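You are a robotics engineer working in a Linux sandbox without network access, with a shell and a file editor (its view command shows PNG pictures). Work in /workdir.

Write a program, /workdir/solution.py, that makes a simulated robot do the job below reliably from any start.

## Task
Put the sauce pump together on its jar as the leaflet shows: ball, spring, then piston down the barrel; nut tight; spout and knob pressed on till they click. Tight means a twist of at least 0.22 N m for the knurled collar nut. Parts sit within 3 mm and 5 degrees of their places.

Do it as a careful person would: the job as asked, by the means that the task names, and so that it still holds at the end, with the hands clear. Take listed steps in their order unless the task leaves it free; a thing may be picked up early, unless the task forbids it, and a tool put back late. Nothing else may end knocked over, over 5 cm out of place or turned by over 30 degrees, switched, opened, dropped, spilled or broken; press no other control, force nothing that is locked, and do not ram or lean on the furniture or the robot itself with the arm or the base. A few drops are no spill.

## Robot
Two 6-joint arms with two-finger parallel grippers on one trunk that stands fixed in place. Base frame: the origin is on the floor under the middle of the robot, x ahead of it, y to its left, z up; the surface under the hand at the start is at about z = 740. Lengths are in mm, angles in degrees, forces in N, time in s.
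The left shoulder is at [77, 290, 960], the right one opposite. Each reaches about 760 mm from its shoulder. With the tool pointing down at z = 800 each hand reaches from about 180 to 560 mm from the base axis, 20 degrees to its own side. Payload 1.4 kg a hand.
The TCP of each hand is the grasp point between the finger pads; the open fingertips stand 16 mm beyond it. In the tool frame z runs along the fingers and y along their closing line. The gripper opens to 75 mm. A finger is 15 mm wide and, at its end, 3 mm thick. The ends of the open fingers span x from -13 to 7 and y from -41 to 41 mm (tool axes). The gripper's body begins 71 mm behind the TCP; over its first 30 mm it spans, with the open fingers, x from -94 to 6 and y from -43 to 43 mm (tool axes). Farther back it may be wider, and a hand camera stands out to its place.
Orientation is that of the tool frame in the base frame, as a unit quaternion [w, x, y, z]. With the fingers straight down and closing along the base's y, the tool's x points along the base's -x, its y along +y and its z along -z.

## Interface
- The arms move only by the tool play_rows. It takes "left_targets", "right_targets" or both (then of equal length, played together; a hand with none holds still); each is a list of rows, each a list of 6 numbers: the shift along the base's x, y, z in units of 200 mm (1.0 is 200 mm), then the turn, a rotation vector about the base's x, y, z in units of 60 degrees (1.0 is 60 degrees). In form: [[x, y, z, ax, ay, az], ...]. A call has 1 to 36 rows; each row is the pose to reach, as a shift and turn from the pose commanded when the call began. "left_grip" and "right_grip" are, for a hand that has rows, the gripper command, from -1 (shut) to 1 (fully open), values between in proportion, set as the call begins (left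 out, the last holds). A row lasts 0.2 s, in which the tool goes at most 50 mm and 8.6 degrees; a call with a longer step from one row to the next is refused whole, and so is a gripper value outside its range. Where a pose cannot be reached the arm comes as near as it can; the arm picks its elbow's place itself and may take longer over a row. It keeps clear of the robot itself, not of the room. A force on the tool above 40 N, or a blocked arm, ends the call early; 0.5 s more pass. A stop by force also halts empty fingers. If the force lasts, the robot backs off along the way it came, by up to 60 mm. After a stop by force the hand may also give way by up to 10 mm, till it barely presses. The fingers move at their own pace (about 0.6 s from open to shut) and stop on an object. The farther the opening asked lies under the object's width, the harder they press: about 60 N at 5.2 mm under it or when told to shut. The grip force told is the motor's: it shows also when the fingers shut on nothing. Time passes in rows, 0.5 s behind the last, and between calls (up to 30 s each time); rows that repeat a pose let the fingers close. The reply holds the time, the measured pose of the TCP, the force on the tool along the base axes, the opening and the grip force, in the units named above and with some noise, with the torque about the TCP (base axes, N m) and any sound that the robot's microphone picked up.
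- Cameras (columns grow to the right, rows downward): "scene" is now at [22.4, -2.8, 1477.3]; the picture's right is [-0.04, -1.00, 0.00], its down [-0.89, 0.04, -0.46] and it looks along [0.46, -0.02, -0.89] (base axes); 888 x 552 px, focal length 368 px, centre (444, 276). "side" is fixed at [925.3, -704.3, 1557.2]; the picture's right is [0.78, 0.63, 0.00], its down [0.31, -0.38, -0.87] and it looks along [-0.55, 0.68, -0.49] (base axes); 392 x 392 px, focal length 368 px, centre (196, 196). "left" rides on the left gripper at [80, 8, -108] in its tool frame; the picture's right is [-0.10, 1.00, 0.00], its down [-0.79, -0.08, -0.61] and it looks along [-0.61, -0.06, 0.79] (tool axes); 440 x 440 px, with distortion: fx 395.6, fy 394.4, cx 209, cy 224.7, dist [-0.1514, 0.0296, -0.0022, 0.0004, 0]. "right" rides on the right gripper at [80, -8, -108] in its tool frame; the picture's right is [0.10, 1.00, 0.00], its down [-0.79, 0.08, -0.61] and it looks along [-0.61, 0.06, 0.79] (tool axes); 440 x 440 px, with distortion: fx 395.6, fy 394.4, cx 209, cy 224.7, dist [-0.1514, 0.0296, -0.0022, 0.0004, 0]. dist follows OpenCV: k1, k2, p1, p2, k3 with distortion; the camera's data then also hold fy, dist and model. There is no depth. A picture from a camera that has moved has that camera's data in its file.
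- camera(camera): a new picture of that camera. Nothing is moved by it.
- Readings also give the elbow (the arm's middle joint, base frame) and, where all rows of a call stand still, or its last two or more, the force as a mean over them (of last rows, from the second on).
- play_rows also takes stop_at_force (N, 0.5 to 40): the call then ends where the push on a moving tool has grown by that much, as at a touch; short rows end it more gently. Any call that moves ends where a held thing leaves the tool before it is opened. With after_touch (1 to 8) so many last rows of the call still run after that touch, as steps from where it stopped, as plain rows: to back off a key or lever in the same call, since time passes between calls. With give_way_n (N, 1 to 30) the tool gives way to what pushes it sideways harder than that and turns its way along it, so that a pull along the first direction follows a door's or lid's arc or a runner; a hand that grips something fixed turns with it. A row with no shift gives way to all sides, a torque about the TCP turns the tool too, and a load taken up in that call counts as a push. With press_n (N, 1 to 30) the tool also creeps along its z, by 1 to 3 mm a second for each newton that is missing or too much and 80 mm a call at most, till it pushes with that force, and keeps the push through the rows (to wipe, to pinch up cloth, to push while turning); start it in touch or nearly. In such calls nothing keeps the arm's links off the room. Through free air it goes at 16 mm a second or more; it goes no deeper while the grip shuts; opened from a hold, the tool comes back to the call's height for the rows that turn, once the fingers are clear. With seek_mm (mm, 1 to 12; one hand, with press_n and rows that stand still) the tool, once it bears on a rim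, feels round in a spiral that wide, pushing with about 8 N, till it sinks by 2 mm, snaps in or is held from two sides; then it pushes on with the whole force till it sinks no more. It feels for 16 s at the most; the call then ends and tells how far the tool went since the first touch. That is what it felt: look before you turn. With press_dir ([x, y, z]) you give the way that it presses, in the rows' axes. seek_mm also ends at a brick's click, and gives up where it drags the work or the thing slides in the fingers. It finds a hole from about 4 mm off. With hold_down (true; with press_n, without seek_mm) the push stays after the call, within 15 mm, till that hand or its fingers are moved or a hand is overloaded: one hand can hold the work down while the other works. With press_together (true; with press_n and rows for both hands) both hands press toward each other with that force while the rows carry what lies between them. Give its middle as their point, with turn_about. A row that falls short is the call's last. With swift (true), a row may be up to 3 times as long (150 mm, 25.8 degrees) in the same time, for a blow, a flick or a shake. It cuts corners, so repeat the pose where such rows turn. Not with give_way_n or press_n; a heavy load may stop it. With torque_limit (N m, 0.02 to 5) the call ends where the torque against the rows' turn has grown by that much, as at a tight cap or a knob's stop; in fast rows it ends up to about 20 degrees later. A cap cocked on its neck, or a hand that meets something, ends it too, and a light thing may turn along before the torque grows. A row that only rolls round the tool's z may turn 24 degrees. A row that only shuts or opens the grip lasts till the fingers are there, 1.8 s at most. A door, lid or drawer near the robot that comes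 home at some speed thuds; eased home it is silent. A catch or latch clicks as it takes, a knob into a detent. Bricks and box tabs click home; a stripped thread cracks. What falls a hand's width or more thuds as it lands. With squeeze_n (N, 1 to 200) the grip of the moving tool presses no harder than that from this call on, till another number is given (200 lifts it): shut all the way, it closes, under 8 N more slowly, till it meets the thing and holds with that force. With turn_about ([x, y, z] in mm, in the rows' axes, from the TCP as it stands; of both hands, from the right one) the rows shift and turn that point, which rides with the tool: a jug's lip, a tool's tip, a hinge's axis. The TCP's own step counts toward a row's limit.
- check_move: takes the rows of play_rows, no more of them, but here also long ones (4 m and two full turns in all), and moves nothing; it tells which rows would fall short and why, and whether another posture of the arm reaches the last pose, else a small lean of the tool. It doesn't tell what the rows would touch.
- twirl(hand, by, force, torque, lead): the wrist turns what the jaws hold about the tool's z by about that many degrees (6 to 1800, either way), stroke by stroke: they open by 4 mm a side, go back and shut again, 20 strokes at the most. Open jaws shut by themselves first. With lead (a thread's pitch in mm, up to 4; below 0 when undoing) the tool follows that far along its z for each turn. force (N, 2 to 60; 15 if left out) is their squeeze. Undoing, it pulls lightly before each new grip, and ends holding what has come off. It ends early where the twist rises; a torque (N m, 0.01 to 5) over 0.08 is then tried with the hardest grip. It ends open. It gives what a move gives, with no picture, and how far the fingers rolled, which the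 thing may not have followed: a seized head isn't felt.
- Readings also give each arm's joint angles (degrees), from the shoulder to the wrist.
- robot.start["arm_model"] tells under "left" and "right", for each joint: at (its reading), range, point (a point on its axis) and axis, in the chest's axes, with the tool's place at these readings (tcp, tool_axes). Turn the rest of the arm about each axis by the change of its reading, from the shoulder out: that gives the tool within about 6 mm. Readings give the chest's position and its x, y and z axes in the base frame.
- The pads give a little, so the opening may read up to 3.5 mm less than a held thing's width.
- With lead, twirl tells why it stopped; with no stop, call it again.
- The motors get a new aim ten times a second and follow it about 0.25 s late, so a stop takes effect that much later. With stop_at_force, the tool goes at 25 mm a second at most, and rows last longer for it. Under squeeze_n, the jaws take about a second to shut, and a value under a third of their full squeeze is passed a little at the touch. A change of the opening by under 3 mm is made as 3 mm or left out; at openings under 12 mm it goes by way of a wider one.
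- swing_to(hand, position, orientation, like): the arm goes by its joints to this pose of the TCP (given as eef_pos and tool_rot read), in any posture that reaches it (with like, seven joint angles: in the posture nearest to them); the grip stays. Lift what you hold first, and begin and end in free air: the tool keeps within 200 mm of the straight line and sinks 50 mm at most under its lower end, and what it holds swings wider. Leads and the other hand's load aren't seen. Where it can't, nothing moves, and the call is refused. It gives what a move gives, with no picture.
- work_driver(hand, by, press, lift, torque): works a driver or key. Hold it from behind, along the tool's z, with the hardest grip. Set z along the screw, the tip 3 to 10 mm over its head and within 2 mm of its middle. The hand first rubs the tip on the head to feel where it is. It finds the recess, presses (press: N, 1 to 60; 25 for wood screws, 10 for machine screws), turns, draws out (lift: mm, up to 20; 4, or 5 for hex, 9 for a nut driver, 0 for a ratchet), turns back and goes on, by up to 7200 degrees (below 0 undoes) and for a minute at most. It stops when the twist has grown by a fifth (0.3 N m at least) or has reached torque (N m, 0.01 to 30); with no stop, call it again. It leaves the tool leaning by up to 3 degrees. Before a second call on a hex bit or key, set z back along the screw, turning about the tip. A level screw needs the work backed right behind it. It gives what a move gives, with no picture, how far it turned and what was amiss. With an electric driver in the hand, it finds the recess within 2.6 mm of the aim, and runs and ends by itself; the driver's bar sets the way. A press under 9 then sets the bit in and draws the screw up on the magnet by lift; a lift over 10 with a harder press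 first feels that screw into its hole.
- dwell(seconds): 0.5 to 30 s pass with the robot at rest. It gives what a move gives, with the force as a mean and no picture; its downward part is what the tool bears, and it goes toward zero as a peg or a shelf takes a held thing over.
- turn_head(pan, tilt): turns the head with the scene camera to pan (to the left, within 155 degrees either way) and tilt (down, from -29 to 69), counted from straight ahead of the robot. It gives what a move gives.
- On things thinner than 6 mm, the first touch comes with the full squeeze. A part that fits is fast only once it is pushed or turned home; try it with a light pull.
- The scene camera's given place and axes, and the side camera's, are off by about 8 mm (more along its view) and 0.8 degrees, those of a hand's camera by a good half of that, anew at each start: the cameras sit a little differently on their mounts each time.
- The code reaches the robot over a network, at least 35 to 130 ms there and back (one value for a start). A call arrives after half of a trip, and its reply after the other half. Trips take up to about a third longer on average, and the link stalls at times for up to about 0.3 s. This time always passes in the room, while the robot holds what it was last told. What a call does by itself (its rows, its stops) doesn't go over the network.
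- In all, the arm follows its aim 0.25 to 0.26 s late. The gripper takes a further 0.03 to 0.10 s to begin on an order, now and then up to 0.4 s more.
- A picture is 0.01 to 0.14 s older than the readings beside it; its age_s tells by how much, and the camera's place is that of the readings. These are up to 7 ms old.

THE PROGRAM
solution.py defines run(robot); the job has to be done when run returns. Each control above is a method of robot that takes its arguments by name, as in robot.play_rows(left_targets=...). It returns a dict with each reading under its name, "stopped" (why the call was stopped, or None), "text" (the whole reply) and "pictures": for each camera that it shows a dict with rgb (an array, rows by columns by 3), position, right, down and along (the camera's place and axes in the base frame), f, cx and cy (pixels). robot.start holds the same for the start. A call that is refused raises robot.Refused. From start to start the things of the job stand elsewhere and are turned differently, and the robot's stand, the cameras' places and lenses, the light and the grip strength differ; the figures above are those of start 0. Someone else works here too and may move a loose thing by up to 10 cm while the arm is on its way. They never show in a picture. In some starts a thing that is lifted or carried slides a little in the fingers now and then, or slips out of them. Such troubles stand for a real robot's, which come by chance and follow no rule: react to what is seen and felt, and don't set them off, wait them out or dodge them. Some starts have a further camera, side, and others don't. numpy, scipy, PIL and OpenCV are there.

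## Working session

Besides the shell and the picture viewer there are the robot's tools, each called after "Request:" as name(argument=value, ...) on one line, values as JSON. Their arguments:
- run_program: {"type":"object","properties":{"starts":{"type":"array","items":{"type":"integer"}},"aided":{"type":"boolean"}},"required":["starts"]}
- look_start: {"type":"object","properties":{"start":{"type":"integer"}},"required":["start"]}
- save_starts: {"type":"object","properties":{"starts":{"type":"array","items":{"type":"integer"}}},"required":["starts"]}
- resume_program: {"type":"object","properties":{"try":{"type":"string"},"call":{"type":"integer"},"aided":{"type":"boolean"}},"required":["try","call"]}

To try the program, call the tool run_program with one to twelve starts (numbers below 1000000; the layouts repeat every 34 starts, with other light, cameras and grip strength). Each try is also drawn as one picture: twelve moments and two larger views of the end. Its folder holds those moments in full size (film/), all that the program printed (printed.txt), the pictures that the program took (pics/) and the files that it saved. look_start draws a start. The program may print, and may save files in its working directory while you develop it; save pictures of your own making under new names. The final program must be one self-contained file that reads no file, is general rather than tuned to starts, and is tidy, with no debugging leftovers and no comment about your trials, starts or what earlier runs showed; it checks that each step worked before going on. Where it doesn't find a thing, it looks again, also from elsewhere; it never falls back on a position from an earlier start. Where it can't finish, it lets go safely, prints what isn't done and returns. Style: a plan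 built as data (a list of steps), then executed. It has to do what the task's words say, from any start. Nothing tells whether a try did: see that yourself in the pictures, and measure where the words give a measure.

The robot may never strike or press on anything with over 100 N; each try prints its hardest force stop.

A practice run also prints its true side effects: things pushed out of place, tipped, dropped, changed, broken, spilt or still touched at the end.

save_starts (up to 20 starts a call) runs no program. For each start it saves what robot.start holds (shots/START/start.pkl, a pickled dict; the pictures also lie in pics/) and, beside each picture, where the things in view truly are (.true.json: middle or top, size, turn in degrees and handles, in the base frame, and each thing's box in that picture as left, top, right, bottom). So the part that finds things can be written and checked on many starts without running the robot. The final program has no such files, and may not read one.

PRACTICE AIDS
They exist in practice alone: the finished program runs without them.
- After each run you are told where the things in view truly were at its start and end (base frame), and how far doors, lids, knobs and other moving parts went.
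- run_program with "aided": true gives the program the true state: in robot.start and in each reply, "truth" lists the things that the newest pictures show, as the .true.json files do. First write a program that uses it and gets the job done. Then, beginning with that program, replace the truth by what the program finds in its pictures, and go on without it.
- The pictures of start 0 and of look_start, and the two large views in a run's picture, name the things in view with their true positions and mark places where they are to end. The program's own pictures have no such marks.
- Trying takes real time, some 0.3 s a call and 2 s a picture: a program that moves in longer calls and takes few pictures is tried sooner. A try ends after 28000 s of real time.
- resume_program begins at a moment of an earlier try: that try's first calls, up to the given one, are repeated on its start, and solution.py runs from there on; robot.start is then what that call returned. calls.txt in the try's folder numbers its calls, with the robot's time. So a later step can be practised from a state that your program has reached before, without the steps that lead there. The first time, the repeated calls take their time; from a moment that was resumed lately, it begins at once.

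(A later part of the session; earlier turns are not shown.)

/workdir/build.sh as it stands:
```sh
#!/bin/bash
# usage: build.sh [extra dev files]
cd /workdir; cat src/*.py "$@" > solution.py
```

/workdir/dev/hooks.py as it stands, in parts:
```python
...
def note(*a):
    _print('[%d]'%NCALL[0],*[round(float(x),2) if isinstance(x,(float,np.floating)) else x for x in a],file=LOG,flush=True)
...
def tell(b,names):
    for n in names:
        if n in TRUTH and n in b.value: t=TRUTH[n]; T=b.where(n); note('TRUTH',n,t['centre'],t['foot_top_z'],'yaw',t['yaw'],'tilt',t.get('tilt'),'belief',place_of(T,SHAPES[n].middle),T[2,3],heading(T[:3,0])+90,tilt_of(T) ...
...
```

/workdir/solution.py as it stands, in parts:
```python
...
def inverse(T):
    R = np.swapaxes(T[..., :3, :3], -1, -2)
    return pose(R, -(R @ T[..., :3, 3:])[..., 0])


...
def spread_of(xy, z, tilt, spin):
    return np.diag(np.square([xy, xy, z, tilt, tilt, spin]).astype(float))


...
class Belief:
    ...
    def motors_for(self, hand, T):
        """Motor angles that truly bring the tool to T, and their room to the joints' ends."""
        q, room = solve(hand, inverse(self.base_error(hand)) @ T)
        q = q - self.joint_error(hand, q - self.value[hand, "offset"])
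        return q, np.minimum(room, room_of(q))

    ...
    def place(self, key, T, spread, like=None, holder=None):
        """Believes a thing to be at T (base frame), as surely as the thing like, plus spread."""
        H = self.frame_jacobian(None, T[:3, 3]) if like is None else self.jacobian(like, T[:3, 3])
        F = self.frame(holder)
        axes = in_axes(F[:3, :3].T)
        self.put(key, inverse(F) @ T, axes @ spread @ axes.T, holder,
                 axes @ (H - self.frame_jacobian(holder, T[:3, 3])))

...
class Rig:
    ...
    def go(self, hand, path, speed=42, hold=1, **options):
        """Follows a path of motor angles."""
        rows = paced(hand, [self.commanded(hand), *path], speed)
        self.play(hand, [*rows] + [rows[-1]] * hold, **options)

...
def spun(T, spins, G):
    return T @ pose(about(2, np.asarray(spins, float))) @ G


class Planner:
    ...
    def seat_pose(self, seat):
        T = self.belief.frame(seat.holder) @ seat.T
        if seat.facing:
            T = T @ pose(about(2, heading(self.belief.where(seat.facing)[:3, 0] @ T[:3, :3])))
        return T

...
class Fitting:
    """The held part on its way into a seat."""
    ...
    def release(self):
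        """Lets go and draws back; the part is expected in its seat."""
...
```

```bash
cd /workdir && cat src/j_hands.py src/f_rig.py
```

```text
# ---------------------------------------------------------------- handling

HIDDEN = ("ball", "spring")  # these cannot be seen once they are in place
STAGES = np.array([17.0, 30, 50, 72])  # depths below a mouth at which a part's progress is checked
PRESS_FORCES = (10, 14, 18, 22, 26, 30, 34)
CLICKS = ("snap", "click")
WATCHES = ((0.0, 32), (35.0, 45), (-35.0, 20))  # turn and pitch of the watching camera
LAG = 7.0     # of the soft arm behind its command
PITCH = 3.0   # of the nut's thread
TIGHT = 0.42  # N m read at the hand; friction in the wrist is part of that


class Hands:
    """Takes parts, and keeps track of the one that is held."""

    def __init__(self, robot):
        self.rig = Rig(robot)
        self.belief, self.space = self.rig.belief, Space(self.rig)
        self.eyes, self.planner = Eyes(self.rig, self.space), Planner(self.space)
        self.scout = Scout(self.eyes)
        self.held, self.grasp, self.fitted = None, None, {}
        self.misfits = 0  # how often the part has refused to go in since it was picked up
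        self.watches = dict.fromkeys(PARTS, 0)
        self.missed = {}  # where a part was believed to be when the hand's camera did not show it

    def grips(self, hand, hold):
        return -4.5 < self.rig.gap(hand) - hold.width < 3.5

    def in_seat(self, name, seat):
        """A part's pose as seen from a seat."""
        return inverse(self.planner.seat_pose(seat)) @ self.belief.where(name)

    def sits(self, name, seat):
        """Whether a part, as it was last seen, is in its seat; if so, the estimate is drawn to that."""
        X = self.in_seat(name, seat)
        note("seated", name, X[:3, 3], tilt_of(X), heading(X[:3, 0]))
        if norm(X[:2, 3]) > 3 or abs(X[2, 3]) > 2.8 or tilt_of(X) > 5:
            return False
        H = self.belief.relative(name, seat.holder)[1][:5]
        self.belief.insist(H, np.r_[-X[:3, 3], rotvec(turn_onto(X[:3, 2], UP))[:2]], [0.5, 0.5, 0.6, 0.8, 0.8])
        return True

    def check_still_there(self, name, hand):
        """Fails if the hand's camera should show the part and does not, unless that was so before."""
        fit, place = self.eyes.look(hand).get(name), self.scout.middle(name)
        if fit and not fit.accepted:
            self.belief.loosen(name, spread_of(2, 1, 1.5, 3 if SHAPES[name].turns or name in LYING else 0))
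            fit = self.eyes.track(self.eyes.picture, [name], 0.48).get(name)
        if fit and not fit.accepted and norm(place - self.missed.get(name, 0)) > 4:
            self.missed[name] = place
            self.eyes.sure.discard(name)
            raise Failed(f"the {name} is not where it was")
        self.scout.lay_flat(name)

    def pick(self, name, grasp, lift):
        rig, belief, hand, hold = self.rig, self.belief, grasp.hand, grasp.hold

        def tool_at(height):
            return raised(belief.where(name) @ grasp.ready, height)

        self.planner.tried.append((name, hand, tool_at(0)))
        self.space.reach(hand, [tool_at(APPROACH[-1]), tool_at(0)])
        rig.set_gap(hand, grasp.opening, 200)
        belief.loosen(name, spread_of(0.8, 0, 0, 1.0 if SHAPES[name].turns else 0))
        self.check_still_there(name, hand)
        rig.go(hand, rig.line(hand, tool_at(16)), 20)
        self.check_still_there(name, hand)
        rig.settle(hand, tool_at(0), 0.8)
        note("at grasp", name, difference(belief.tool(hand), tool_at(0)))
        rig.set_gap(hand, 0, hold.squeeze)
        note("gap", rig.gap(hand), rig.squeeze(hand))
        if not self.grips(hand, hold):
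            self.eyes.sure.discard(name)
            self.scout.bare_tee |= name == "ball"
            raise Failed(f"the fingers did not close on the {name}")
        self.planner.taken_from, self.misfits = belief.where(name), 0
        T = inverse(belief.tool(hand)) @ belief.where(name)
        R = turn_onto(T[:3, 2], unit(T[:3, 2] * [1, 0, 1])) @ T[:3, :3]
        belief.put(name, pose(R, place_of(T, hold.middle) * [1, 0, 1] - R @ hold.middle),
                   np.diag(np.square([0.5, 0.2, 0.5, 0.5, 0.5, 0.5])), hand)
        self.held, self.grasp = name, grasp
        rig.rise(hand, lift)
        self.look_at_load([hand], 0.7 + abs(grasp.swing) / 15)
        self.scout.bare_tee |= name == "ball"

    def slide_out(self, name):
        """Slides a cornered part into the open with the tips of the shut fingers."""
        hand, T, shift = self.planner.shove(name)
        note("== shove", name, hand, T[:3, 3], angle_between(T[:3, 2], -UP), shift)
        self.planner.tried.append((name, hand, T))
        self.rig.set_gap(hand, 0, 15)
        self.space.reach(hand, [raised(T, APPROACH[-1]), T])
        self.eyes.look(hand)
        self.rig.settle(hand, raised(T, 14), 1.5)
        self.rig.settle(hand, T, 1.0)
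        self.eyes.sure.discard(name)
        self.belief.place(name, shifted(self.belief.where(name), shift), spread_of(8, 1, 3, 20))
        self.rig.go(hand, self.rig.line(hand, shifted(T, shift + LAG * unit(shift))), 4)
        self.rig.go(hand, self.rig.line(hand, raised(shifted(T, shift - 5 * unit(shift)), APPROACH[-1])), 14)
        self.space.park(hand)
        self.rig.set_gap(hand, OPEN, 200)

    def loosen_grip(self, amount):
        """Allows for the held part having slid and swung between the pads."""
        T, hold = self.belief.value[self.held], self.grasp.hold
        lever = moved_to(place_of(T, hold.middle), T[:3, 3])
        slide = lever @ np.diag(np.square([1.0, 0.08, 1.0, 0.2, 2.2, 0.2])) @ lever.T
        spin = np.r_[0, 0, 0, T[:3, 2]] * (1.2 if SHAPES[self.held].turns else 0.1)
        self.belief.loosen(self.held, amount ** 2 * (slide + np.outer(spin, spin)))

    def follow_load(self, picture, may_have_slid):
        """Matches the held part; it counts as having slid only if that explains the picture far better."""
        name, before = self.held, self.belief.P.copy()
        if may_have_slid:
            stayed = self.eyes.agreement(picture, name)
            self.loosen_grip(4)
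            slid = self.eyes.agreement(picture, name)
            if slid < max(0.7, stayed + (0.2 if name == "spring" else 0.08)):
                self.belief.P = before
            note("load", picture.camera, stayed, slid)
        return self.eyes.sees(self.eyes.track(picture, [name], 0.6), name)

    def look_at_load(self, cameras, slack):
        """Measures how the part sits in the hand, and lists what else was seen."""
        name, seen, followed = self.held, set(), False
        if not self.grips(self.grasp.hand, self.grasp.hold):
            raise Failed(f"the {name} has slipped out")
        self.loosen_grip(slack)
        for camera in cameras:
            seen.update(thing for thing, fit in self.eyes.look(camera, without=name).items() if fit.accepted)
            if name != "ball":
                followed |= self.follow_load(self.eyes.picture, not followed)
        note("in hand", difference(self.belief.value[name], inverse(self.grasp.T)), self.rig.gap(self.grasp.hand))
        return seen

    def let_go(self, hand, gap, holder=None):
        """Opens the fingers; a part that they held is taken to stay about where it is."""
        name, self.held = self.held, None
        self.belief.place(name, self.belief.where(name), spread_of(1, 2.5, 1.5, 1.5), like=name, holder=holder)
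        self.rig.set_gap(hand, gap, 200)

    def free_hands(self):
        """After a mishap: a hand that is empty or holds a part that is fast opens, and both go up."""
        if self.held in self.fitted:
            self.let_go(self.grasp.hand, self.grasp.opening, self.fitted[self.held].holder)
        if self.held and not self.grips(self.grasp.hand, self.grasp.hold):
            name = self.held
            self.let_go(self.grasp.hand, self.grasp.opening)
            self.eyes.sure.discard(name)
        for hand in BASES:
            if not self.space.load(hand):
                self.rig.set_gap(hand, self.rig.opening[hand], 200)
            self.space.back_off(hand)


class Fitting:
    """The held part on its way into a seat."""

    def __init__(self, hands, seat):
        self.hands, self.seat = hands, seat
        self.rig, self.belief, self.planner = hands.rig, hands.belief, hands.planner
        self.name, self.hand, self.hold = hands.held, hands.grasp.hand, hands.grasp.hold
        held = replace(hands.grasp, T=inverse(self.belief.value[self.name]))
        _, self.spin, self.drop = self.planner.best_put(self.name, held, seat)
        self.cameras, self.let_go_at = [self.hand], None

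    def tool_at(self, height):
        """The tool's pose that holds the part so high over its seat."""
        seat = self.seat
        T = self.planner.seat_pose(seat) @ pose(p=height * seat.T[2, :3])
        if seat.guide:
            tip = place_of(self.belief.where(seat.guide), SHAPES[seat.guide].points[:, 2].max() * UP)
            aside = place_of(inverse(T), tip) * [1, 1, 0]
            T = T @ pose(p=aside * ramp(height, 0.1 * seat.mouth, 0.8 * seat.mouth))
        return spun(T, self.spin, inverse(self.belief.value[self.name]))

    def in_seat(self):
        return self.hands.in_seat(self.name, self.seat)

    def height(self):
        return self.in_seat()[:3, 3] @ self.seat.T[2, :3]

    def off(self):
        X = self.in_seat()
        return np.r_[X[:3, 3], X[:2, 2] / RAD, heading(X[:3, 0])]

    def motors_at(self, height):
        return self.belief.motors_for(self.hand, self.tool_at(height))[0]

    def shoulder_stroke(self, depth):
        """The turn of the shoulder that lowers the part by depth; the other joints stay stuck."""
        reach = norm((self.planner.seat_pose(self.seat)[:3, 3] - BASES[self.hand])[:2]) - SHOULDER[0]
        return np.array([0, depth / reach / RAD, 0, 0, 0, 0])

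    def watch(self):
        """Brings the other hand's camera to see the seat from the side, each time in another way."""
        belief, other, eyes = self.belief, OTHER[self.hand], self.hands.eyes
        tools = np.array([self.tool_at(self.seat.mouth + 28), self.tool_at(self.drop)])
        point = place_of(self.planner.seat_pose(self.seat), (self.seat.mouth + 8) * UP)
        turn, pitch = WATCHES[self.hands.watches[self.name] % len(WATCHES)]
        self.hands.watches[self.name] += 1
        sight = about(2, turn) @ tools[0, :3, :3] @ belief.value[self.hand][:3, 2]
        postures = list(belief.motors_for(self.hand, tools)[0])
        goals = eyes.viewpoints(other, point, 170, 330, 40, postures, sight, pitch)
        self.cameras = [self.hand, other if self.hands.space.travel_to_any(other, goals) else "scene"]

    def approach(self):
        mouth = self.seat.mouth
        over = mouth + (28 if self.belief.motors_for(self.hand, self.tool_at(mouth + 28))[1] > 3 else 14)
        self.planner.tried.append((self.name, self.hand, self.tool_at(0)))
        self.hands.space.reach(self.hand, [self.tool_at(over), self.tool_at(self.drop)])
        if self.seat.holder:
            self.watch()
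        self.look(0.5)

    def look(self, slack):
        """Measures part and seat anew, and fails if the seat is not where it was."""
        seen = self.hands.look_at_load(self.cameras, slack)
        stack = {"jar", "lid", self.seat.holder, self.seat.guide} - {self.name}
        if self.seat.holder and not stack & seen and not self.hands.eyes.sees(self.hands.eyes.look("scene"), "jar"):
            self.hands.eyes.sure.discard("jar")
            raise Failed("the jar is not where it was")
        if self.seat.holder and self.name in HIDDEN and self.seat.holder not in seen:
            raise Failed(f"the {self.seat.holder} is not to be seen in its place")

    def align(self):
        """Brings the part, by eye, to just over the mouth."""
        belief, hand = self.belief, self.hand
        for rounds in range(4):
            aim = belief.arm_at(hand, self.motors_at(self.seat.mouth) - self.shoulder_stroke(5))[2]
            miss = difference(belief.where(self.name), aim @ belief.value[self.name])
            note("miss", miss)
            if rounds and norm(miss[:2]) < 0.55 + 0.2 * rounds and abs(miss[2]) < 2 and norm(miss[3:]) < 2.5:
                return
            self.rig.settle(hand, aim, 0.5, belief.value[self.name][:3, 3])
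            self.look(0.15)

    def sinks_to(self, height, wiggles):
        """Whether the part gets down to this height, if need be with wiggling under a light push."""
        for size in wiggles:
            if self.height() > height:
                # A level hand tips up under the push, so it also draws the part toward its wrist.
                ahead = self.belief.tool(self.hand)[:3, 2] * [1, 1, 0]
                force, point = -UP - 0.8 * ahead * norm(ahead) ** 3, self.belief.where(self.name)[:3, 3]
                motors = self.rig.pushing(self.hand, self.rig.commanded(self.hand), point, force)
                self.rig.play(self.hand, self.rig.shake(motors, size))
                note("wiggle", self.off(), self.rig.force(self.hand))
        return self.height() <= height

    def enter(self):
        """Lowers the part through the mouth; tells whether it went in."""
        mouth, way = self.seat.mouth, self.seat.mouth - self.drop
        aim, stroke = self.rig.commanded(self.hand), self.shoulder_stroke(5 + min(way + 3, 11))
        self.rig.play(self.hand, [aim + share * stroke for share in (0.2, 0.4, 0.6, 0.8, 1, 1)])
        note("entry", self.off(), self.rig.force(self.hand), "drop", self.drop)
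        return self.sinks_to(mouth - min(6.5, way - 3), (0.5, 0.9)) or self.height() < mouth - 3

    def lower(self, spare):
        """Goes on down, in stages, to where the fingers let go; tells whether the part gets there."""
        stages = [(height, height + 7) for height in self.seat.mouth - STAGES if height > self.drop + 4]
        for height, enough in [*stages, (self.drop - 2, self.drop + spare)]:
            if self.height() > height + 3:
                self.rig.go(self.hand, self.rig.line(self.hand, self.tool_at(height)), 8)
                note("down", self.off(), self.rig.force(self.hand))
            if not self.sinks_to(enough, (0.4, 0.7, 0.9)):
                return False
        return True

    def insert(self, spare=2.5):
        self.rig.sounds.clear()
        self.approach()
        for _ in range(3):
            self.align()
            if self.enter() and self.lower(spare):
                return
            self.rig.go(self.hand, self.rig.line(self.hand, self.tool_at(self.seat.mouth + 14)), 10)
            self.belief.loosen(self.seat.guide or self.seat.holder, spread_of(1.2, 0.3, 0.5, 0.3))
            self.watch()
            self.look(2.0)
        self.hands.misfits += 1
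        raise Failed(f"the {self.name} did not go into its place")

    def press_till_click(self):
        """Gives the part ever harder pushes; tells whether it has clicked home."""
        rig, hand = self.rig, self.hand
        rest, point = self.motors_at(self.height()), self.belief.where(self.name)[:3, 3] + 12 * UP
< truncated lines 287-303 >
...force(self.hand))

    def set_down(self):
        """Stands or lays the part on the board."""
        self.approach()
        self.rig.settle(self.hand, self.tool_at(self.drop + 5), 1.0)
        self.look(0.5)
        self.rig.go(self.hand, self.rig.line(self.hand, self.tool_at(self.drop - 2)), 4)
        note("set down", self.off(), self.rig.force(self.hand))
        self.sinks_to(self.drop + 2, (0.3,))

    def release(self):
        """Lets go and draws back; the part is expected in its seat."""
        seat, belief, self.let_go_at = self.seat, self.belief, self.in_seat()
        X = pose(about(2, heading(self.let_go_at[:3, 0])))
        self.hands.let_go(self.hand, min(self.hold.width + 13, OPEN))
        if self.name == "ball" and seat.holder:  # fingertips spread in the bore would lift the barrel
            self.rig.set_gap(self.hand, self.hold.width - 1)
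        belief.place(self.name, self.planner.seat_pose(seat) @ X, spread_of(1, 2, 1.2, 2), seat.holder, seat.holder)
        self.rig.rise(self.hand, 24)

    def verify(self):
        """Fails unless a camera shows the part in its seat."""
        name, eyes, scout = self.name, self.hands.eyes, self.hands.scout
        seen = [eyes.sees(eyes.look(camera), name) for camera in self.cameras]
        for pitch in (35, 50):
            if not any(seen):
                self.belief.loosen(name, spread_of(2, 5, 5, 4))
                eyes.sure.discard(name)
                picture = scout.look_at(scout.middle(name), 190, 330, 40, pitch=pitch,
                                        apart=self.belief.where(eyes.picture.camera)[:3, 2])
                seen.append(picture is not None and eyes.sees(eyes.track(picture, [name], 0.62), name))
        if not any(seen):
            raise Failed(f"the {name} is not to be seen in its place")
        eyes.sure.add(name)
        if not self.hands.sits(name, self.seat):
            raise Failed(f"the {name} does not sit in its place")

    def verify_fall(self):
        """Fails unless the ball was heard to land or let go inside the bore, or the spring has sunk from sight."""
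        name, eyes, place = self.name, self.hands.eyes, self.let_go_at[:3, 3]
        in_bore = norm(place[:2]) < 4 and place[2] < self.seat.mouth + 4
        if name == "ball" and not (in_bore or self.rig.heard("thud")):
            eyes.sure.discard(name)
            raise Failed("the ball may have missed the barrel")
        if name == "spring":
            self.belief.value[name] = shifted(self.belief.value[name], self.drop * UP)
            note("left behind", [eyes.agreement(eyes.shoot(c), name) for c in self.cameras])
            if all(eyes.agreement(eyes.shoot(camera), name) > 0.7 for camera in self.cameras):
                raise Failed("the spring sticks out of the barrel")
        self.hands.scout.lose(name)

    def find_heading(self):
        """Turns the estimate of the seated part about its axis if that explains the pictures far better."""
        eyes, name, T = self.hands.eyes, self.name, self.belief.value[self.name]
        pictures = [eyes.shoot(camera) for camera in self.cameras]

        def evidence(turn):
            self.belief.value[name] = T @ pose(about(2, turn))
            fits = [eyes.track(picture, [name], np.inf).get(name) for picture in pictures]
            return sum((fit.matched - 0.65) * fit.share for fit in fits if fit) + 0.1 * (turn == 0)

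        self.belief.loosen(name, spread_of(0.3, 0.3, 0.3, 4))
        if evidence(0.0) < 0.25:
            self.belief.value[name] = T @ pose(about(2, max(np.arange(0.0, 360, 8), key=evidence)))

    def take_again(self):
        """Closes the fingers on the seated part as they held it before."""
        belief, name = self.belief, self.name
        self.rig.settle(self.hand, belief.where(name) @ self.hands.grasp.T, 1.0)
        self.rig.set_gap(self.hand, 0, self.hold.squeeze)
        belief.place(name, belief.where(name), spread_of(0.3, 0.3, 0.3, 0.3), like=name, holder=self.hand)
        self.hands.held = name

    def turn_home(self):
        """Turns the seated part until it points as its seat does."""
        turn = heading(self.in_seat()[:3, 0])
        spins = np.linspace(turn, 0, int(abs(turn) / 4) + 2)[1:]
        tools = spun(self.planner.seat_pose(self.seat), spins, inverse(self.belief.value[self.name]))
        self.rig.go(self.hand, self.belief.motors_for(self.hand, tools)[0], 4)


class Screwing:
    """A nut being turned down its thread. The light grip slips before the thread can strip."""

    def __init__(self, hands, name, seat):
        self.hands, self.name, self.seat = hands, name, seat
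        self.rig, self.belief, self.planner = hands.rig, hands.belief, hands.planner
        self.grasp, self.spins = self.planner.strokes(name, max(self.height(), 0))
        self.hand, self.span = self.grasp.hand, self.spins[0] - self.spins[-1]
        self.at, self.squeeze = len(self.spins) // 2, self.grasp.hold.squeeze
        note("== strokes", self.hand, "lean", angle_between(self.grasp.T[:3, 2], -UP), self.span, "height", self.height())

    def height(self):
        return self.hands.in_seat(self.name, self.seat)[2, 3]

    def tools(self, sinking):
        """The tool's poses along a stroke that begins at the nut's present height."""
        heights = np.maximum(self.height() - sinking * (self.spins[0] - self.spins) / 360 * PITCH, 0)
        centre = self.planner.seat_pose(self.seat)[:3, 3]
        return shifted(spun(pose(p=centre), self.spins, self.grasp.T), np.outer(heights - 0.5, UP))

    def approach(self):
        self.hands.space.park(OTHER[self.hand])
        self.rig.set_gap(self.hand, OPEN, 200)
        self.hands.space.reach(self.hand, [shifted(self.tools(False)[self.at], 14 * UP)])
        self.hands.eyes.look(self.hand)

    def stroke(self):
        """Takes the nut and turns it as far as the wrist goes; gives the greatest twist felt."""
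        rig, belief, hand = self.rig, self.belief, self.hand
        back = belief.motors_for(hand, self.tools(False)[self.at::-1])[0]
        rig.settle(hand, self.tools(False)[0], 1.5, by_way_of=back)
        rig.set_gap(hand, 0, self.squeeze)
        if not self.hands.grips(hand, self.grasp.hold):
            raise Failed(f"the fingers did not close on the {self.name}")
        path, twists, self.at = belief.motors_for(hand, self.tools(True))[0], [0.0], 0
        free = np.sum(self.spins[0] - self.spins < (self.height() - 0.55) / PITCH * 360)
        while self.at < len(path) - 1 and twists[-1] < TIGHT and np.sum(np.array(twists) > 0.2) < 3:
            end = max(self.at + 1, free - 1)
            rig.go(hand, path[self.at + 1:end + 1])
            twists.append(rig.twist(hand))
            self.at = end
        note("stroke", self.height(), np.array(twists) * 100, rig.gap(hand), rig.squeeze(hand), rig.force(hand))
        twist = max(twists)
        if twist > 0.2 or rig.squeeze(hand) < 11:
            self.squeeze = min(self.squeeze + 4, 36)
        rig.set_gap(hand, OPEN, 200)
        sunk = np.clip((self.spins[0] - self.spins[self.at]) / 360 * PITCH, 0, max(self.height(), 0))
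        belief.value[self.name] = shifted(belief.value[self.name], -sunk * UP)
        belief.loosen(self.name, spread_of(0.1, 0.5, 0.3, 0))
        self.hands.eyes.look(hand)
        return twist


# ---------------------------------------------------------------- moving the arms

ROW_UNITS = np.array([200.0] * 3 + [60.0] * 3)
# Shaking the joints by this much, ever less, frees them from their friction.
SHAKE = 0.85 * np.array([1, 1, -1, 1, 1, 1])
JOINT_STIFFNESS = np.array([80.0, 80, 80, 10, 10, 10])  # N m per radian
OTHER = {"left": "right", "right": "left"}


def paced(hand, path, speed):
    """Rows along a path of motor angles, at most speed mm each, gentle at both ends."""
    dense = np.vstack([np.linspace(a, b, 16, endpoint=False) for a, b in zip(path, path[1:])] + [path[-1]])
    T = forward(hand, dense)
    steps = difference(T[1:], T[:-1])
    cost = np.max([norm(steps[:, :3]), 5.8 * norm(steps[:, 3:]), 4.0 * np.abs(np.diff(dense, axis=0)).max(1)], 0)
    run = np.r_[0, np.cumsum(cost + 1e-6)]
    count = int(run[-1] / speed + 2.5) if run[-1] > speed / 2 else 1
    pace = np.minimum(np.minimum(np.arange(count) + 1, count - np.arange(count)), 3)
    marks = np.cumsum(pace) / pace.sum() * run[-1]
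    return np.stack([np.interp(marks, run, column) for column in dense.T], -1)


class Rig:
    """The robot's controls, with the poses last commanded and the estimate kept up to date."""

    def __init__(self, robot):
        self.robot, self.reply = robot, dict(robot.start)
        self.belief = Belief(robot.start)
        self.aim = {hand: reading_pose(robot.start, hand) for hand in BASES}
        self.adrift = set()  # hands whose command is only roughly known since a stop
        self.opening = {hand: OPEN for hand in BASES}  # before the fingers were last shut
        self.sounds = []

    def gap(self, hand):
        return float(self.reply[hand + "_finger_gap"])

    def force(self, hand):
        return np.array(self.reply[hand + "_ft_force"], float)

    def twist(self, hand):
        return float(self.reply[hand + "_moment"][2])

    def squeeze(self, hand):
        return float(self.reply[hand + "_finger_force"])

    def heard(self, *words):
        """Whether one of these sounds was picked up since the list of sounds was last cleared."""
        return any(word in sound for sound in self.sounds for word in words)

    def commanded(self, hand):
        return solve(hand, self.aim[hand])[0]

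    def ask(self, control, **arguments):
        """Calls one of the robot's controls, and keeps what its microphone has picked up."""
        try:
            reply = getattr(self.robot, control)(**arguments)
        except self.robot.Refused as refusal:
            raise Failed(f"{control} was refused: {refusal}") from None
        self.sounds += [line for line in reply["text"].splitlines() if "heard" in line]
        return reply

    def take(self, reply):
        self.reply.update(reply)
        for hand in BASES:
            self.belief.follow(hand, reading_pose(reply, hand))

    def rows(self, hand, motors):
        rows = difference(forward(hand, motors), self.aim[hand])
        for before, turn in zip(rows[:, 3:], rows[1:, 3:]):
            if norm(turn - before) > 180:
                turn -= 360 * unit(turn)
        return {hand + "_targets": (rows / ROW_UNITS).tolist()}

    def allows(self, hand, motors):
        """Whether the robot's own check passes these rows."""
        some = np.unique(np.linspace(0, len(motors) - 1, 36).astype(int))
        return "fall short" not in self.ask("check_move", **self.rows(hand, motors[some]))["text"]

    def play(self, hand, motors, grip=None, **options):
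        """Plays rows of motor angles, and fails if they are stopped."""
        if grip is not None:
            self.opening[hand] = grip or self.opening[hand]
            options[hand + "_grip"] = float(np.clip(2 * grip / OPEN - 1, -1, 1))
        for first in range(0, len(motors), 20):
            part = np.clip(motors[first:first + 20], JOINT_LOW + 1, JOINT_HIGH - 1)
            reply = self.ask("play_rows", **self.rows(hand, part), **options)
            self.take(reply)
            stop = reply["stopped"] or ("out of reach" if "out of reach" in reply["text"] else None)
            if stop:
                self.aim[hand] = self.aim_after_stop(hand, part, reply)
                self.adrift.add(hand)
                raise Failed(f"the {hand} arm was stopped: {stop}")
            self.aim[hand] = forward(hand, part[-1])

    def aim_after_stop(self, hand, motors, reply):
        """A stop makes the measured pose the commanded one; a row that falls short leaves it along that row."""
        measured, short = reading_pose(reply, hand), re.search(r"out of reach\D*(\d+)", reply["text"])
        if reply["stopped"] or not short:
            return measured
        ends = [self.commanded(hand), *motors][:int(short[1]) + 1]
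        way = forward(hand, np.linspace(ends[-2], ends[-1], 9))
        return way[norm(difference(way, measured) * [1, 1, 1, 5, 5, 5]).argmin()]

    def go(self, hand, path, speed=42, hold=1, **options):
        """Follows a path of motor angles."""
        rows = paced(hand, [self.commanded(hand), *path], speed)
        self.play(hand, [*rows] + [rows[-1]] * hold, **options)

    def line(self, hand, T, start=None):
        """Motor angles along the straight way to the tool pose T."""
        start = self.belief.arm_at(hand, self.commanded(hand))[2] if start is None else start
        delta = difference(T, start)
        shares = np.linspace(0, 1, int(norm(delta[:3]) / 12) + 2)[1:]
        motors, room = self.belief.motors_for(hand, np.array([nudged(start, t * delta) for t in shares]))
        if room.min() < -1:
            raise Failed(f"the {hand} arm does not reach")
        return motors

    def rise(self, hand, height, speed=14, **options):
        """Goes up, as far as the arm reaches."""
        T = self.belief.tool(hand)
        heights = np.linspace(0, height, 9)[1:]
        path = []
        for h in heights:
            motors, room = self.belief.motors_for(hand, raised(T, h))
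            if room < 0:
                break
            path.append(motors)
        if path:
            self.go(hand, path, speed, **options)

    @staticmethod
    def shake(motors, size=1.0):
        return [motors + share * SHAKE for share in [*np.linspace(size, 0, 9) * (-1) ** np.arange(9), 0]]

    def settle(self, hand, T, within=0.6, point=(0.0, 0.0, 0.0), by_way_of=None):
        """Brings the tool, in free air, to T, and its point (tool frame) exactly so."""
        aim = T
        for _ in range(5):
            path, speed = (self.line(hand, aim), 25) if by_way_of is None else (by_way_of, 42)
            rows, by_way_of = paced(hand, [self.commanded(hand), *path], speed), None
            self.play(hand, [*rows[:-1], *self.shake(rows[-1])])
            self.belief.links[hand] = self.belief.motors[hand]
            if hand in self.adrift:
                self.adrift.remove(hand)
                self.aim[hand] = reading_pose(self.reply, hand)
            miss = difference(self.belief.tool(hand) @ pose(p=point), T @ pose(p=point))
            if norm(miss[:3] * [1, 1, 0.6]) < within and norm(miss[3:]) < 0.7:
                return
            aim = shifted(aim, -0.5 * np.clip(miss[:3], -3, 3))

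    def set_gap(self, hand, gap, squeeze=None):
        options = {} if squeeze is None else {"squeeze_n": squeeze}
        self.play(hand, [self.commanded(hand)], grip=gap, **options)

    def pushing(self, hand, motors, point, force):
        """The motor angles that make the soft arm, held at these, exert a force at a point."""
        points, axes, _ = self.belief.arm_at(hand, motors)
        torques = np.cross(axes, (point - points) / 1000) @ force
        return motors + torques / JOINT_STIFFNESS / RAD
```

```bash
cd /workdir && cat dev/hooks.py dev/p16.py; diff -r v/src_053 src | head -200; ls runs | tail -40
```

```text
# ---- dev hooks
import time,pickle,traceback
np.set_printoptions(precision=1,suppress=True,linewidth=200)
SH={'sauce pump jar':'jar','pump lid':'lid','pump barrel':'barrel','steel valve ball':'ball','pump spring':'spring','pump piston':'piston','yellow guide bush':'bush','knurled collar nut':'nut','pump spout':'spout','brown pump knob':'knob','green pump board':'board','sauce pump leaflet':'leaflet'}
LOG=open('log.txt','w'); TRUTH={}; NPIC=[0]; NCALL=[0]; T0=time.time(); STEP0=[0]; LIMIT=330
def note(*a):
    _print('[%d]'%NCALL[0],*[round(float(x),2) if isinstance(x,(float,np.floating)) else x for x in a],file=LOG,flush=True)
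_print=print
def print(*a,**k):
    note('PRINT',*a); _print(*a,**k)
class Spy:
    def __init__(s,robot): s.r=robot; s.start=robot.start; s.Refused=robot.Refused; s.see(robot.start)
    def see(s,r):
        for t in r.get('truth') or []: TRUTH[SH.get(t['name'],t['name'])]=t
    def __getattr__(s,n):
        def f(**k):
            if NCALL[0]-STEP0[0]>LIMIT: raise RuntimeError('watchdog')
            NCALL[0]+=1; r=getattr(s.r,n)(**k); s.see(r)
            if n=='check_move' and 'fall short' in r['text']: note('CHECK',r['text'][:160].replace('\n',' '))
            if n not in('camera','check_move','turn_head'):
                if r.get('stopped') or n!='play_rows' or 'out of reach' in r['text'] or 'sound' in r['text'] or 'hear' in r['text']:
                    note('REPLY',n,r.get('stopped'),' | '.join(l for l in r['text'].split('\n') if not l.startswith(('left_','right_','chest','head','time_s','stops so','left joints','right joints')))[:300])
            return r
        return f
PEND=[None]
def flush():
    if PEND[0] is None: return
    im,name,txt=PEND[0]; PEND[0]=None
    if 'scene' not in name: im=np.ascontiguousarray(im[::-1,::-1])
    cv2.imwrite(name,im[...,::-1],[cv2.IMWRITE_JPEG_QUALITY,80])
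_shoot=Eyes.shoot
def shoot(s,camera):
    flush(); NPIC[0]+=1; PEND[0]=None; pic=_shoot(s,camera); b=s.belief
    with open('rec.pkl','ab') as f: pickle.dump(dict(n=NPIC[0],camera=camera,keys=b.keys,value=b.value,holder=b.holder,links=b.links,motors=b.motors,P=b.P.astype(np.float32),sure=s.sure,gain=pic.gain,gaps={h:s.rig.gap(h) for h in BASES}),f)
    im=cv2.resize((255*(pic.rgb/255)**.75).astype(np.uint8),None,fx=2,fy=2,interpolation=cv2.INTER_CUBIC)
    m=cv2.resize((pic.clear<9e3).astype(np.uint8),None,fx=2,fy=2,interpolation=cv2.INTER_NEAREST); im[(m>0)&(cv2.erode(m,np.ones((3,3)))==0)]=(0,255,255)
    PEND[0]=(im,'o%03d_%s.jpg'%(NPIC[0],camera),[]); return pic
Eyes.shoot=shoot
_track=Eyes.track
def track(s,pic,names,*a,**k):
    fits=_track(s,pic,names,*a,**k); b=s.belief
    if a and a[0]>1: return fits
    if fits: note('pic',NPIC[0],pic.camera,' '.join('%s%s %.2f/%.0f'%('' if f.accepted else '!',n,f.matched,f.surprise) for n,f in fits.items()))
    for n,f in fits.items():
        v=View(pic,SHAPES[n],b.relative(n,pic.camera)[0],s.hiders(n,pic.camera))
        if len(v.rows)==0 or PEND[0] is None: continue
        P_,uv,_=v.lines(v.T)
        for u in uv[pic.shows(uv,P_[:,2])]: cv2.circle(PEND[0][0],tuple(np.rint((u+.5)*2-.5).astype(int).tolist()),1,(255,0,255) if f.accepted else (255,0,0),-1)
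    return fits
Eyes.track=track
def tell(b,names):
    for n in names:
        if n in TRUTH and n in b.value: t=TRUTH[n]; T=b.where(n); note('TRUTH',n,t['centre'],t['foot_top_z'],'yaw',t['yaw'],'tilt',t.get('tilt'),'belief',place_of(T,SHAPES[n].middle),T[2,3],heading(T[:3,0])+90,tilt_of(T))
def checkpoint(job,k):
    rig=job.rig; r,pic=rig.robot,job.eyes.picture; rig.robot=job.eyes.picture=None
    rig.reply={a:v for a,v in rig.reply.items() if a not in('pictures','truth')}
    D=lambda o,skip:{a:v for a,v in o.__dict__.items() if a not in skip}
    links=('rig','belief','space','eyes','planner','scout','finder','robot')
    S={a:D(o,links) for a,o in dict(job=job,rig=rig,belief=job.belief,eyes=job.eyes,scout=job.scout,space=job.space).items()}
    S['job']={**S['job'],'fitted':list(job.fitted),'held':None,'grasp':None,'pressing':None}
    pickle.dump((k,NPIC[0],S),open('cp%02d_%d.pkl'%(k,NCALL[0]),'wb')); rig.robot=r; job.eyes.picture=pic
def restore(robot,f):
    NCALL[0]=int(f.split('_')[-1][:-4]); spy=Spy(robot); spy.start=pickle.load(open('/workdir/shots/%d/start.pkl'%(int(f.split('start')[1].split('/')[0])%34),'rb'))
    job=Job(spy); k,NPIC[0],S=pickle.load(open(f,'rb'))
    for a,o in dict(job=job,rig=job.rig,belief=job.belief,eyes=job.eyes,scout=job.scout,space=job.space).items(): o.__dict__.update(S[a])
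    job.fitted={s.part:s.seat for s in PLAN[:k] if s.part}
    return job,k
RESUME=None; UNTIL=UNTIL2=MORE=99
def run(robot):
    res=RESUME and robot.start['time_s']>3
    which=RESUME if not isinstance(RESUME,list) else min(RESUME,key=lambda f:abs(pickle.load(open(f,'rb'))[2]['rig']['reply']['time_s']-robot.start['time_s'])+norm(np.array(pickle.load(open(f,'rb'))[2]['rig']['reply']['left_eef_pos'])-robot.start['left_eef_pos'])+norm(np.array(pickle.load(open(f,'rb'))[2]['rig']['reply']['right_eef_pos'])-robot.start['right_eef_pos']))
    note('RESUME',which)
    job,k=restore(robot,which) if res else (Job(Spy(robot)),0)
    try:
        for number,step in enumerate(PLAN):
            if number<k or number>=(min(UNTIL2,k+MORE) if res else UNTIL): continue
            STEP0[0]=NCALL[0]; note('#### STEP',number,step.text,'t',job.rig.reply['time_s'],'real',round(time.time()-T0))
            if not carry_out(job,step):
                job.give_up(); print('not done: from',step.text); return
            tell(job.belief,[step.part] if step.part else PARTS if number==0 else [])
            checkpoint(job,number+1)
        print(job.doubts,'The pump is together.' if number<UNTIL or res else 'stopped early')
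    except Exception:
        note('CRASH',traceback.format_exc()[-900:]); _print('CRASH')
    finally: flush(); note('END t',job.rig.reply['time_s'],'real',round(time.time()-T0))
# probe: forced shoves and put-backs
UNTIL=4; LIMIT=600
_ways=Planner.ways_out
def ways_out(s,name):
    w=_ways(s,name)
    if w: return w
    T=s.belief.where(name); pts=carry(T,SHAPES[name].points); out=[]
    for d in about(2,np.arange(0.,360,45))[:,:,0]:
        g=min(sh.distance(carry(inverse(X),pts+k*d)).min() for k in (15,30,45) for sh,X,_ in s.space.obstacles(without=(name,'board'))[1:]+[(TRUNK,pose(),0)])
        on=np.all(np.abs(place_of(inverse(s.belief.where('board')),T[:3,3]+45*d)[:2])<[115,385])
        if g>25 and on: out.append((g,40*d))
    return [d for g,d in sorted(out,key=lambda o:-o[0])]
Planner.ways_out=ways_out
_find=Job.find_parts
def find_parts(s,step):
    _find(s,step)
    for n in ('piston','knob','nut'):
        try:
            tell(s.belief,[n]); s.slide_out(n); s.scout.locate(n); tell(s.belief,[n])
        except Failed as e: note('PROBE',n,e)
object.__setattr__(PLAN[0],'action',find_parts)
_insert=Fitting.insert; DONE=set(); _stop=Planner.stopovers
def insert(s,*a,**k):
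    if s.name in ('lid','barrel','ball') and s.name not in DONE:
        DONE.add(s.name); s.approach(); s.hands.misfits=2
        if s.name!='lid':
            def none(name,lying): s.planner.__dict__.pop('stopovers') if s.planner.space.cramped else None; return iter(())
            s.planner.stopovers=none
        raise Failed('INJECTED misfit')
    return _insert(s,*a,**k)
Fitting.insert=insert
diff -r v/src_053/a_math.py src/a_math.py
10a11
> import re
diff -r v/src_053/f_rig.py src/f_rig.py
85c85
<             part = np.asarray(motors[first:first + 20])
---
>             part = np.clip(motors[first:first + 20], JOINT_LOW + 1, JOINT_HIGH - 1)
90c90
<                 self.aim[hand] = reading_pose(reply, hand)
---
>                 self.aim[hand] = self.aim_after_stop(hand, part, reply)
93a94,102
> 
>     def aim_after_stop(self, hand, motors, reply):
>         """A stop makes the measured pose the commanded one; a row that falls short leaves it along that row."""
>         measured, short = reading_pose(reply, hand), re.search(r"out of reach\D*(\d+)", reply["text"])
>         if reply["stopped"] or not short:
>             return measured
>         ends = [self.commanded(hand), *motors][:int(short[1]) + 1]
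>         way = forward(hand, np.linspace(ends[-2], ends[-1], 9))
>         return way[norm(difference(way, measured) * [1, 1, 1, 5, 5, 5]).argmin()]
diff -r v/src_053/i_grasp.py src/i_grasp.py
84a85
>     push: float = 0.0         # the force that it may take to get there
224a226,228
>         if seat.push:
>             rest, point = self.belief.motors_for(hand, tools)[0], self.seat_pose(seat)[:3, 3]
>             cost += np.maximum(2 - room_of(self.space.rig.pushing(hand, rest, point, -seat.push * UP)), 0) / 3
diff -r v/src_053/j_hands.py src/j_hands.py
355,369c355,382
<     def straighten(self):
<         """Turns the seated part, if need be, until it points as its seat does."""
<         hands, rig, belief, name = self.hands, self.rig, self.belief, self.name
<         for _ in range(3):
<             belief.loosen(name, spread_of(0.3, 0.3, 0.3, 4))
<             self.verify()
<             if abs(heading(self.in_seat()[:3, 0])) < 2.3:
<                 return
<             rig.settle(self.hand, belief.where(name) @ hands.grasp.T, 1.0)
<             rig.set_gap(self.hand, 0, self.hold.squeeze)
<             belief.place(name, belief.where(name), spread_of(0.3, 0.3, 0.3, 0.3), like=name, holder=self.hand)
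<             hands.held = name
<             rig.go(self.hand, [self.motors_at(0)], 4)
<             self.release()
<         raise Failed(f"the {name} does not point the right way")
---
>     def find_heading(self):
>         """Turns the estimate of the seated part about its axis if that explains the pictures far better."""
>         eyes, name, T = self.hands.eyes, self.name, self.belief.value[self.name]
>         pictures = [eyes.shoot(camera) for camera in self.cameras]
> 
>         def evidence(turn):
>             self.belief.value[name] = T @ pose(about(2, turn))
>             fits = [eyes.track(picture, [name], np.inf).get(name) for picture in pictures]
>             return sum((fit.matched - 0.65) * fit.share for fit in fits if fit) + 0.1 * (turn == 0)
> 
>         self.belief.loosen(name, spread_of(0.3, 0.3, 0.3, 4))
>         if evidence(0.0) < 0.25:
>             self.belief.value[name] = T @ pose(about(2, max(np.arange(0.0, 360, 8), key=evidence)))
> 
>     def take_again(self):
>         """Closes the fingers on the seated part as they held it before."""
>         belief, name = self.belief, self.name
>         self.rig.settle(self.hand, belief.where(name) @ self.hands.grasp.T, 1.0)
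>         self.rig.set_gap(self.hand, 0, self.hold.squeeze)
>         belief.place(name, belief.where(name), spread_of(0.3, 0.3, 0.3, 0.3), like=name, holder=self.hand)
>         self.hands.held = name
> 
>     def turn_home(self):
>         """Turns the seated part until it points as its seat does."""
>         turn = heading(self.in_seat()[:3, 0])
>         spins = np.linspace(turn, 0, int(abs(turn) / 4) + 2)[1:]
>         tools = spun(self.planner.seat_pose(self.seat), spins, inverse(self.belief.value[self.name]))
>         self.rig.go(self.hand, self.belief.motors_for(self.hand, tools)[0], 4)
diff -r v/src_053/k_job.py src/k_job.py
22a23
>         self.doubts = []       # what could not be made sure of, though the job can go on
107c108
<                 self.pressing.straighten()
---
>                 self.straighten(step.part, step.seat)
111c112
<             print(f"the {step.part} has clicked, though {why}")
---
>             self.doubts.append(f"the {step.part} has clicked, but {why}")
112a114,133
>             self.free_hands()
> 
>     def straighten(self, name, seat):
>         """Turns a seated part, if need be, until it points as its seat does."""
>         for _ in range(4):
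>             self.pressing.find_heading()
>             self.pressing.verify()
>             turn = abs(heading(self.in_seat(name, seat)[:3, 0]))
>             if turn < 2.3:
>                 return
>             if turn < 10:
>                 self.pressing.take_again()
>             elif grasp := self.planner.choose(name, self.belief.where(name), seat, 16.0):
>                 self.pick(name, grasp, 0.0)
>                 self.pressing = Fitting(self, seat)
>             else:
>                 break
>             self.pressing.turn_home()
>             self.pressing.release()
>         raise Failed(f"the {name} does not point the right way")
160,161c181,182
<          seat("piston", 72.8, 14.2, spins=(0,), facing="jar")),
<     Step("press the knob on", Job.press_on, "knob", seat("spout", 27.9, 8)),
---
>          seat("piston", 72.8, 14.2, spins=(0,), facing="jar", push=22)),
>     Step("press the knob on", Job.press_on, "knob", seat("spout", 27.9, 8, push=22)),
185c206
<             print("not done: " + "; ".join(left.text for left in PLAN[number:]))
---
>             print("not done: " + "; ".join(job.doubts + [left.text for left in PLAN[number:]]))
187c208
<     print("The pump is together.")
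---
>     print("not made sure of: " + "; ".join(job.doubts) if job.doubts else "The pump is together.")
048_start345
048_start349
048_start351
048_start358
048_start360
048_start362
048_start366
048_start369
048_start371
048_start375
048_start379
049_start371
050_start400
050_start401
050_start402
050_start403
050_start404
050_start405
050_start406
050_start407
050_start408
050_start409
050_start410
050_start411
051_start406
052_start406
053_start412
053_start413
053_start414
053_start415
053_start416
053_start417
053_start418
053_start419
053_start420
053_start421
053_start422
053_start423
054_start423
055_start423
```

```bash
cd /workdir && sed -n 280,308p src/j_hands.py; ls runs/048_start*/cp09* ; cat runs/053_start423/printed.txt; cat runs/053_start416/printed.txt; ls runs/054_start423 runs/055_start423 | head -30
```

```text
        self.hands.misfits += 1
        raise Failed(f"the {self.name} did not go into its place")

    def press_till_click(self):
        """Gives the part ever harder pushes; tells whether it has clicked home."""
        rig, hand = self.rig, self.hand
        rest, point = self.motors_at(self.height()), self.belief.where(self.name)[:3, 3] + 12 * UP
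        rig.go(hand, [rig.pushing(hand, rest, point, -4 * UP)], 10)
        for peak in PRESS_FORCES:
            if rig.heard(*CLICKS):
                break
            rising = np.linspace(4.0, peak, int(peak / 4) + 1)
            try:
                rig.play(hand, [rig.pushing(hand, rest, point, -force * UP)
                                for force in [*rising, peak, *rising[::-1]]])
            except Failed:
                if not rig.heard(*CLICKS):
                    raise
            note("press", peak, self.off(), rig.force(hand))
        return rig.heard(*CLICKS)

    def ease_off(self):
        self.rig.go(self.hand, [self.motors_at(0.5)], 10, hold=2)
        note("pressed", self.off(), self.rig.force(self.hand))

    def set_down(self):
        """Stands or lays the part on the board."""
        self.approach()
        self.rig.settle(self.hand, self.tool_at(self.drop + 5), 1.0)
runs/048_start341/cp09_561.pkl
runs/048_start345/cp09_535.pkl
runs/048_start349/cp09_550.pkl
runs/048_start349/cp09_572.pkl
runs/048_start358/cp09_935.pkl
runs/048_start358/cp09_954.pkl
runs/048_start360/cp09_565.pkl
runs/048_start362/cp09_561.pkl
runs/048_start362/cp09_583.pkl
runs/048_start366/cp09_540.pkl
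runs/048_start366/cp09_563.pkl
runs/048_start369/cp09_693.pkl
runs/048_start371/cp09_556.pkl
runs/048_start371/cp09_577.pkl
runs/048_start375/cp09_578.pkl
runs/048_start379/cp09_513.pkl
press the spout on, over the label: the left arm was stopped: out of reach
the spout has clicked, though the spout does not point the right way
The pump is together.
put the spring down the barrel: the left arm does not reach
put the spring down the barrel: the left arm was stopped: out of reach
set the nut on the lid's neck: the left arm was stopped: out of reach
The pump is together.
runs/054_start423:
calls.txt
film
film.png
printed.txt
solution.py

runs/055_start423:
calls.txt
film
film.png
printed.txt
solution.py
```

```bash
cd /workdir && for s in 341 345 360 371 375 379; do echo $s; grep -h "STEP 9\|== spout" runs/048_start$s/log.txt | cut -c1-150; done
cat > dev/p17.py <<'EOF'
# probe: the spout is turned after its click without the estimate knowing
_ease=Fitting.ease_off
def ease_off(s):
    _ease(s)
    if s.name!='spout': return
    T=s.planner.seat_pose(s.seat); G=inverse(s.belief.value[s.name])
    want=[50,-25,6,-58,120,-7][int(T[0,3]*1000)%6] if TURN is None else TURN
    for turn in (want,-want,want/2,-want/2,want/4,-want/4):
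        tools=spun(T,np.linspace(0,turn,int(abs(turn)/4)+2)[1:],G)
        m,room=s.belief.motors_for(s.hand,tools)
        if room.min()>2: break
    note('PROBE turn',turn)
    s.rig.go(s.hand,m,4)
    s.release()
    s.belief.place('spout',T,spread_of(1,2,1.2,2),'piston','piston')
    tell(s.belief,['spout'])
Fitting.ease_off=ease_off
TURN=None
EOF
./build.sh dev/hooks.py dev/p17.py && cat >> solution.py <<EOF
RESUME=['/workdir/runs/048_start371/cp09_577.pkl']; MORE=2; LIMIT=500; TURN=55
EOF
python3 -c "import ast;ast.parse(open('solution.py').read())"
```

```text
341
[561] #### STEP 9 press the spout on, over the label t 1050.2 real 1802
[562] == spout right 2.4 lean 52.0 w 25.7 to piston
345
[535] #### STEP 9 press the spout on, over the label t 1031.9 real 1727
[536] == spout right 1.71 lean 15.0 w 25.7 to piston
360
[565] #### STEP 9 press the spout on, over the label t 1070.7 real 2185
[566] == spout right 0.66 lean 10.0 w 25.7 to None
[596] == spout left 0.57 lean 10.0 w 25.7 to piston
371
[556] #### STEP 9 press the spout on, over the label t 1135.2 real 2780
[557] == spout right 0.55 lean 20.0 w 25.7 to piston
[903] == spout right 0.54 lean 20.0 w 25.7 to piston
375
[578] #### STEP 9 press the spout on, over the label t 1127.8 real 1962
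[579] == spout right 2.4 lean 52.0 w 25.7 to piston
379
[513] #### STEP 9 press the spout on, over the label t 980.4 real 1712
[514] == spout right 1.68 lean 15.0 w 25.7 to piston
```

```bash
cd /workdir && ls -la runs/048_start371/cp0[89]* runs/048_start379/cp09*; grep -n "STEP\|RESUME" runs/048_start371/log.txt runs/049_start371/log.txt | cut -c1-170; sed -n '556,558p;577,578p' runs/048_start371/calls.txt | cut -c1-150; sed -n '513,514p' runs/048_start379/calls.txt | cut -c1-150
```

```text
-rw-r--r-- 1 agent agent 257413 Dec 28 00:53 runs/048_start371/cp08_487.pkl
-rw-r--r-- 1 agent agent 257416 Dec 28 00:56 runs/048_start371/cp09_556.pkl
-rw-r--r-- 1 agent agent 257429 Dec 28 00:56 runs/048_start371/cp09_577.pkl
-rw-r--r-- 1 agent agent 257270 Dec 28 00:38 runs/048_start379/cp09_513.pkl
runs/048_start371/log.txt:1:[0] RESUME None
runs/048_start371/log.txt:2:[0] #### STEP 0 find the parts t 0.0 real 0
runs/048_start371/log.txt:62:[46] #### STEP 1 lay the lid on the jar t 96.5 real 216
runs/048_start371/log.txt:114:[100] #### STEP 2 hang the barrel in the lid t 202.2 real 397
runs/048_start371/log.txt:204:[223] #### STEP 3 put the ball down the barrel t 513.3 real 2109
runs/048_start371/log.txt:224:[254] #### STEP 4 put the spring down the barrel t 569.2 real 2182
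runs/048_start371/log.txt:263:[299] #### STEP 5 put the piston down the barrel t 651.6 real 2288
runs/048_start371/log.txt:318:[371] #### STEP 6 slide the bush down the rod t 772.2 real 2417
runs/048_start371/log.txt:360:[416] #### STEP 7 set the nut on the lid's neck t 854.4 real 2506
runs/048_start371/log.txt:418:[487] #### STEP 8 screw the nut tight t 972.9 real 2617
runs/048_start371/log.txt:439:[556] #### STEP 9 press the spout on, over the label t 1135.2 real 2780
runs/048_start371/log.txt:774:[940] #### STEP 10 press the knob on t 2297.1 real 4051
runs/048_start371/log.txt:810:[978] #### STEP 11 take the hands away t 2363.5 real 4122
runs/049_start371/log.txt:1:[0] RESUME /workdir/runs/048_start371/cp09_577.pkl
runs/049_start371/log.txt:2:[577] #### STEP 9 press the spout on, over the label t 1166.3 real 741
556 1135.2 s play_rows
557 1135.3 s camera
558 1137.5 s check_move
577 1166.3 s play_rows
578 1166.4 s camera
513 980.4 s play_rows
514 980.5 s camera
```

```bash
cd /workdir && ./build.sh dev/hooks.py dev/p17.py && cat >> solution.py <<EOF
RESUME=['/workdir/runs/048_start379/cp09_513.pkl']; MORE=2; LIMIT=500; TURN=55
EOF
```

```text
(no output)
```

Request:
resume_program(try="048_start379", call=513, aided=true)

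```text
start 379: the program ran to its end; ended at 1233 s after 127 calls; force stops 0; side effects: none; picture: runs/056_start379/film.png
truly, at the start (base frame, mm): sauce pump jar middle [389.0, -40.0, 810.0], turned 166.0 degrees; pump lid middle [374.0, 419.0, 766.0], turned 102.0 degrees; pump barrel middle [482.0, 311.0, 805.0], turned -101.0 degrees; steel valve ball middle [266.0, 215.0, 772.0], turned -91.0 degrees; pump spring middle [480.0, 209.0, 782.0], turned 176.0 degrees; pump piston middle [531.0, 171.0, 776.0], turned 16.0 degrees; yellow guide bush middle [181.0, 36.0, 756.0], turned 1.0 degrees; knurled collar nut middle [198.0, -275.0, 765.0], turned 180.0 degrees; pump spout middle [391.0, -271.0, 779.0], turned -71.0 degrees; brown pump knob middle [279.0, -342.0, 760.0], turned -147.0 degrees; green pump board middle [344.0, 54.0, 759.0], turned -91.0 degrees
truly, at the end (base frame, mm): sauce pump jar middle [389.0, -40.0, 810.0], turned 166.0 degrees; pump lid middle [389.0, -40.0, 878.0], turned -15.0 degrees; pump barrel middle [389.0, -40.0, 849.0], turned -144.0 degrees; pump spring middle [390.0, -40.0, 850.0], turned 143.0 degrees; pump piston middle [389.0, -40.0, 925.0], turned -24.0 degrees; yellow guide bush middle [389.0, -40.0, 910.0], turned 25.0 degrees; knurled collar nut middle [389.0, -40.0, 898.0], turned 78.0 degrees; pump spout middle [399.0, 1.0, 971.0], turned 167.0 degrees; brown pump knob middle [389.0, -40.0, 993.0], turned -107.0 degrees; green pump board middle [344.0, 54.0, 759.0], turned -91.0 degrees; sauce pump leaflet middle [646.0, 334.0, 873.0], turned -95.0 degrees
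press the knob on: the knob is not where it was
[] The pump is together.
```

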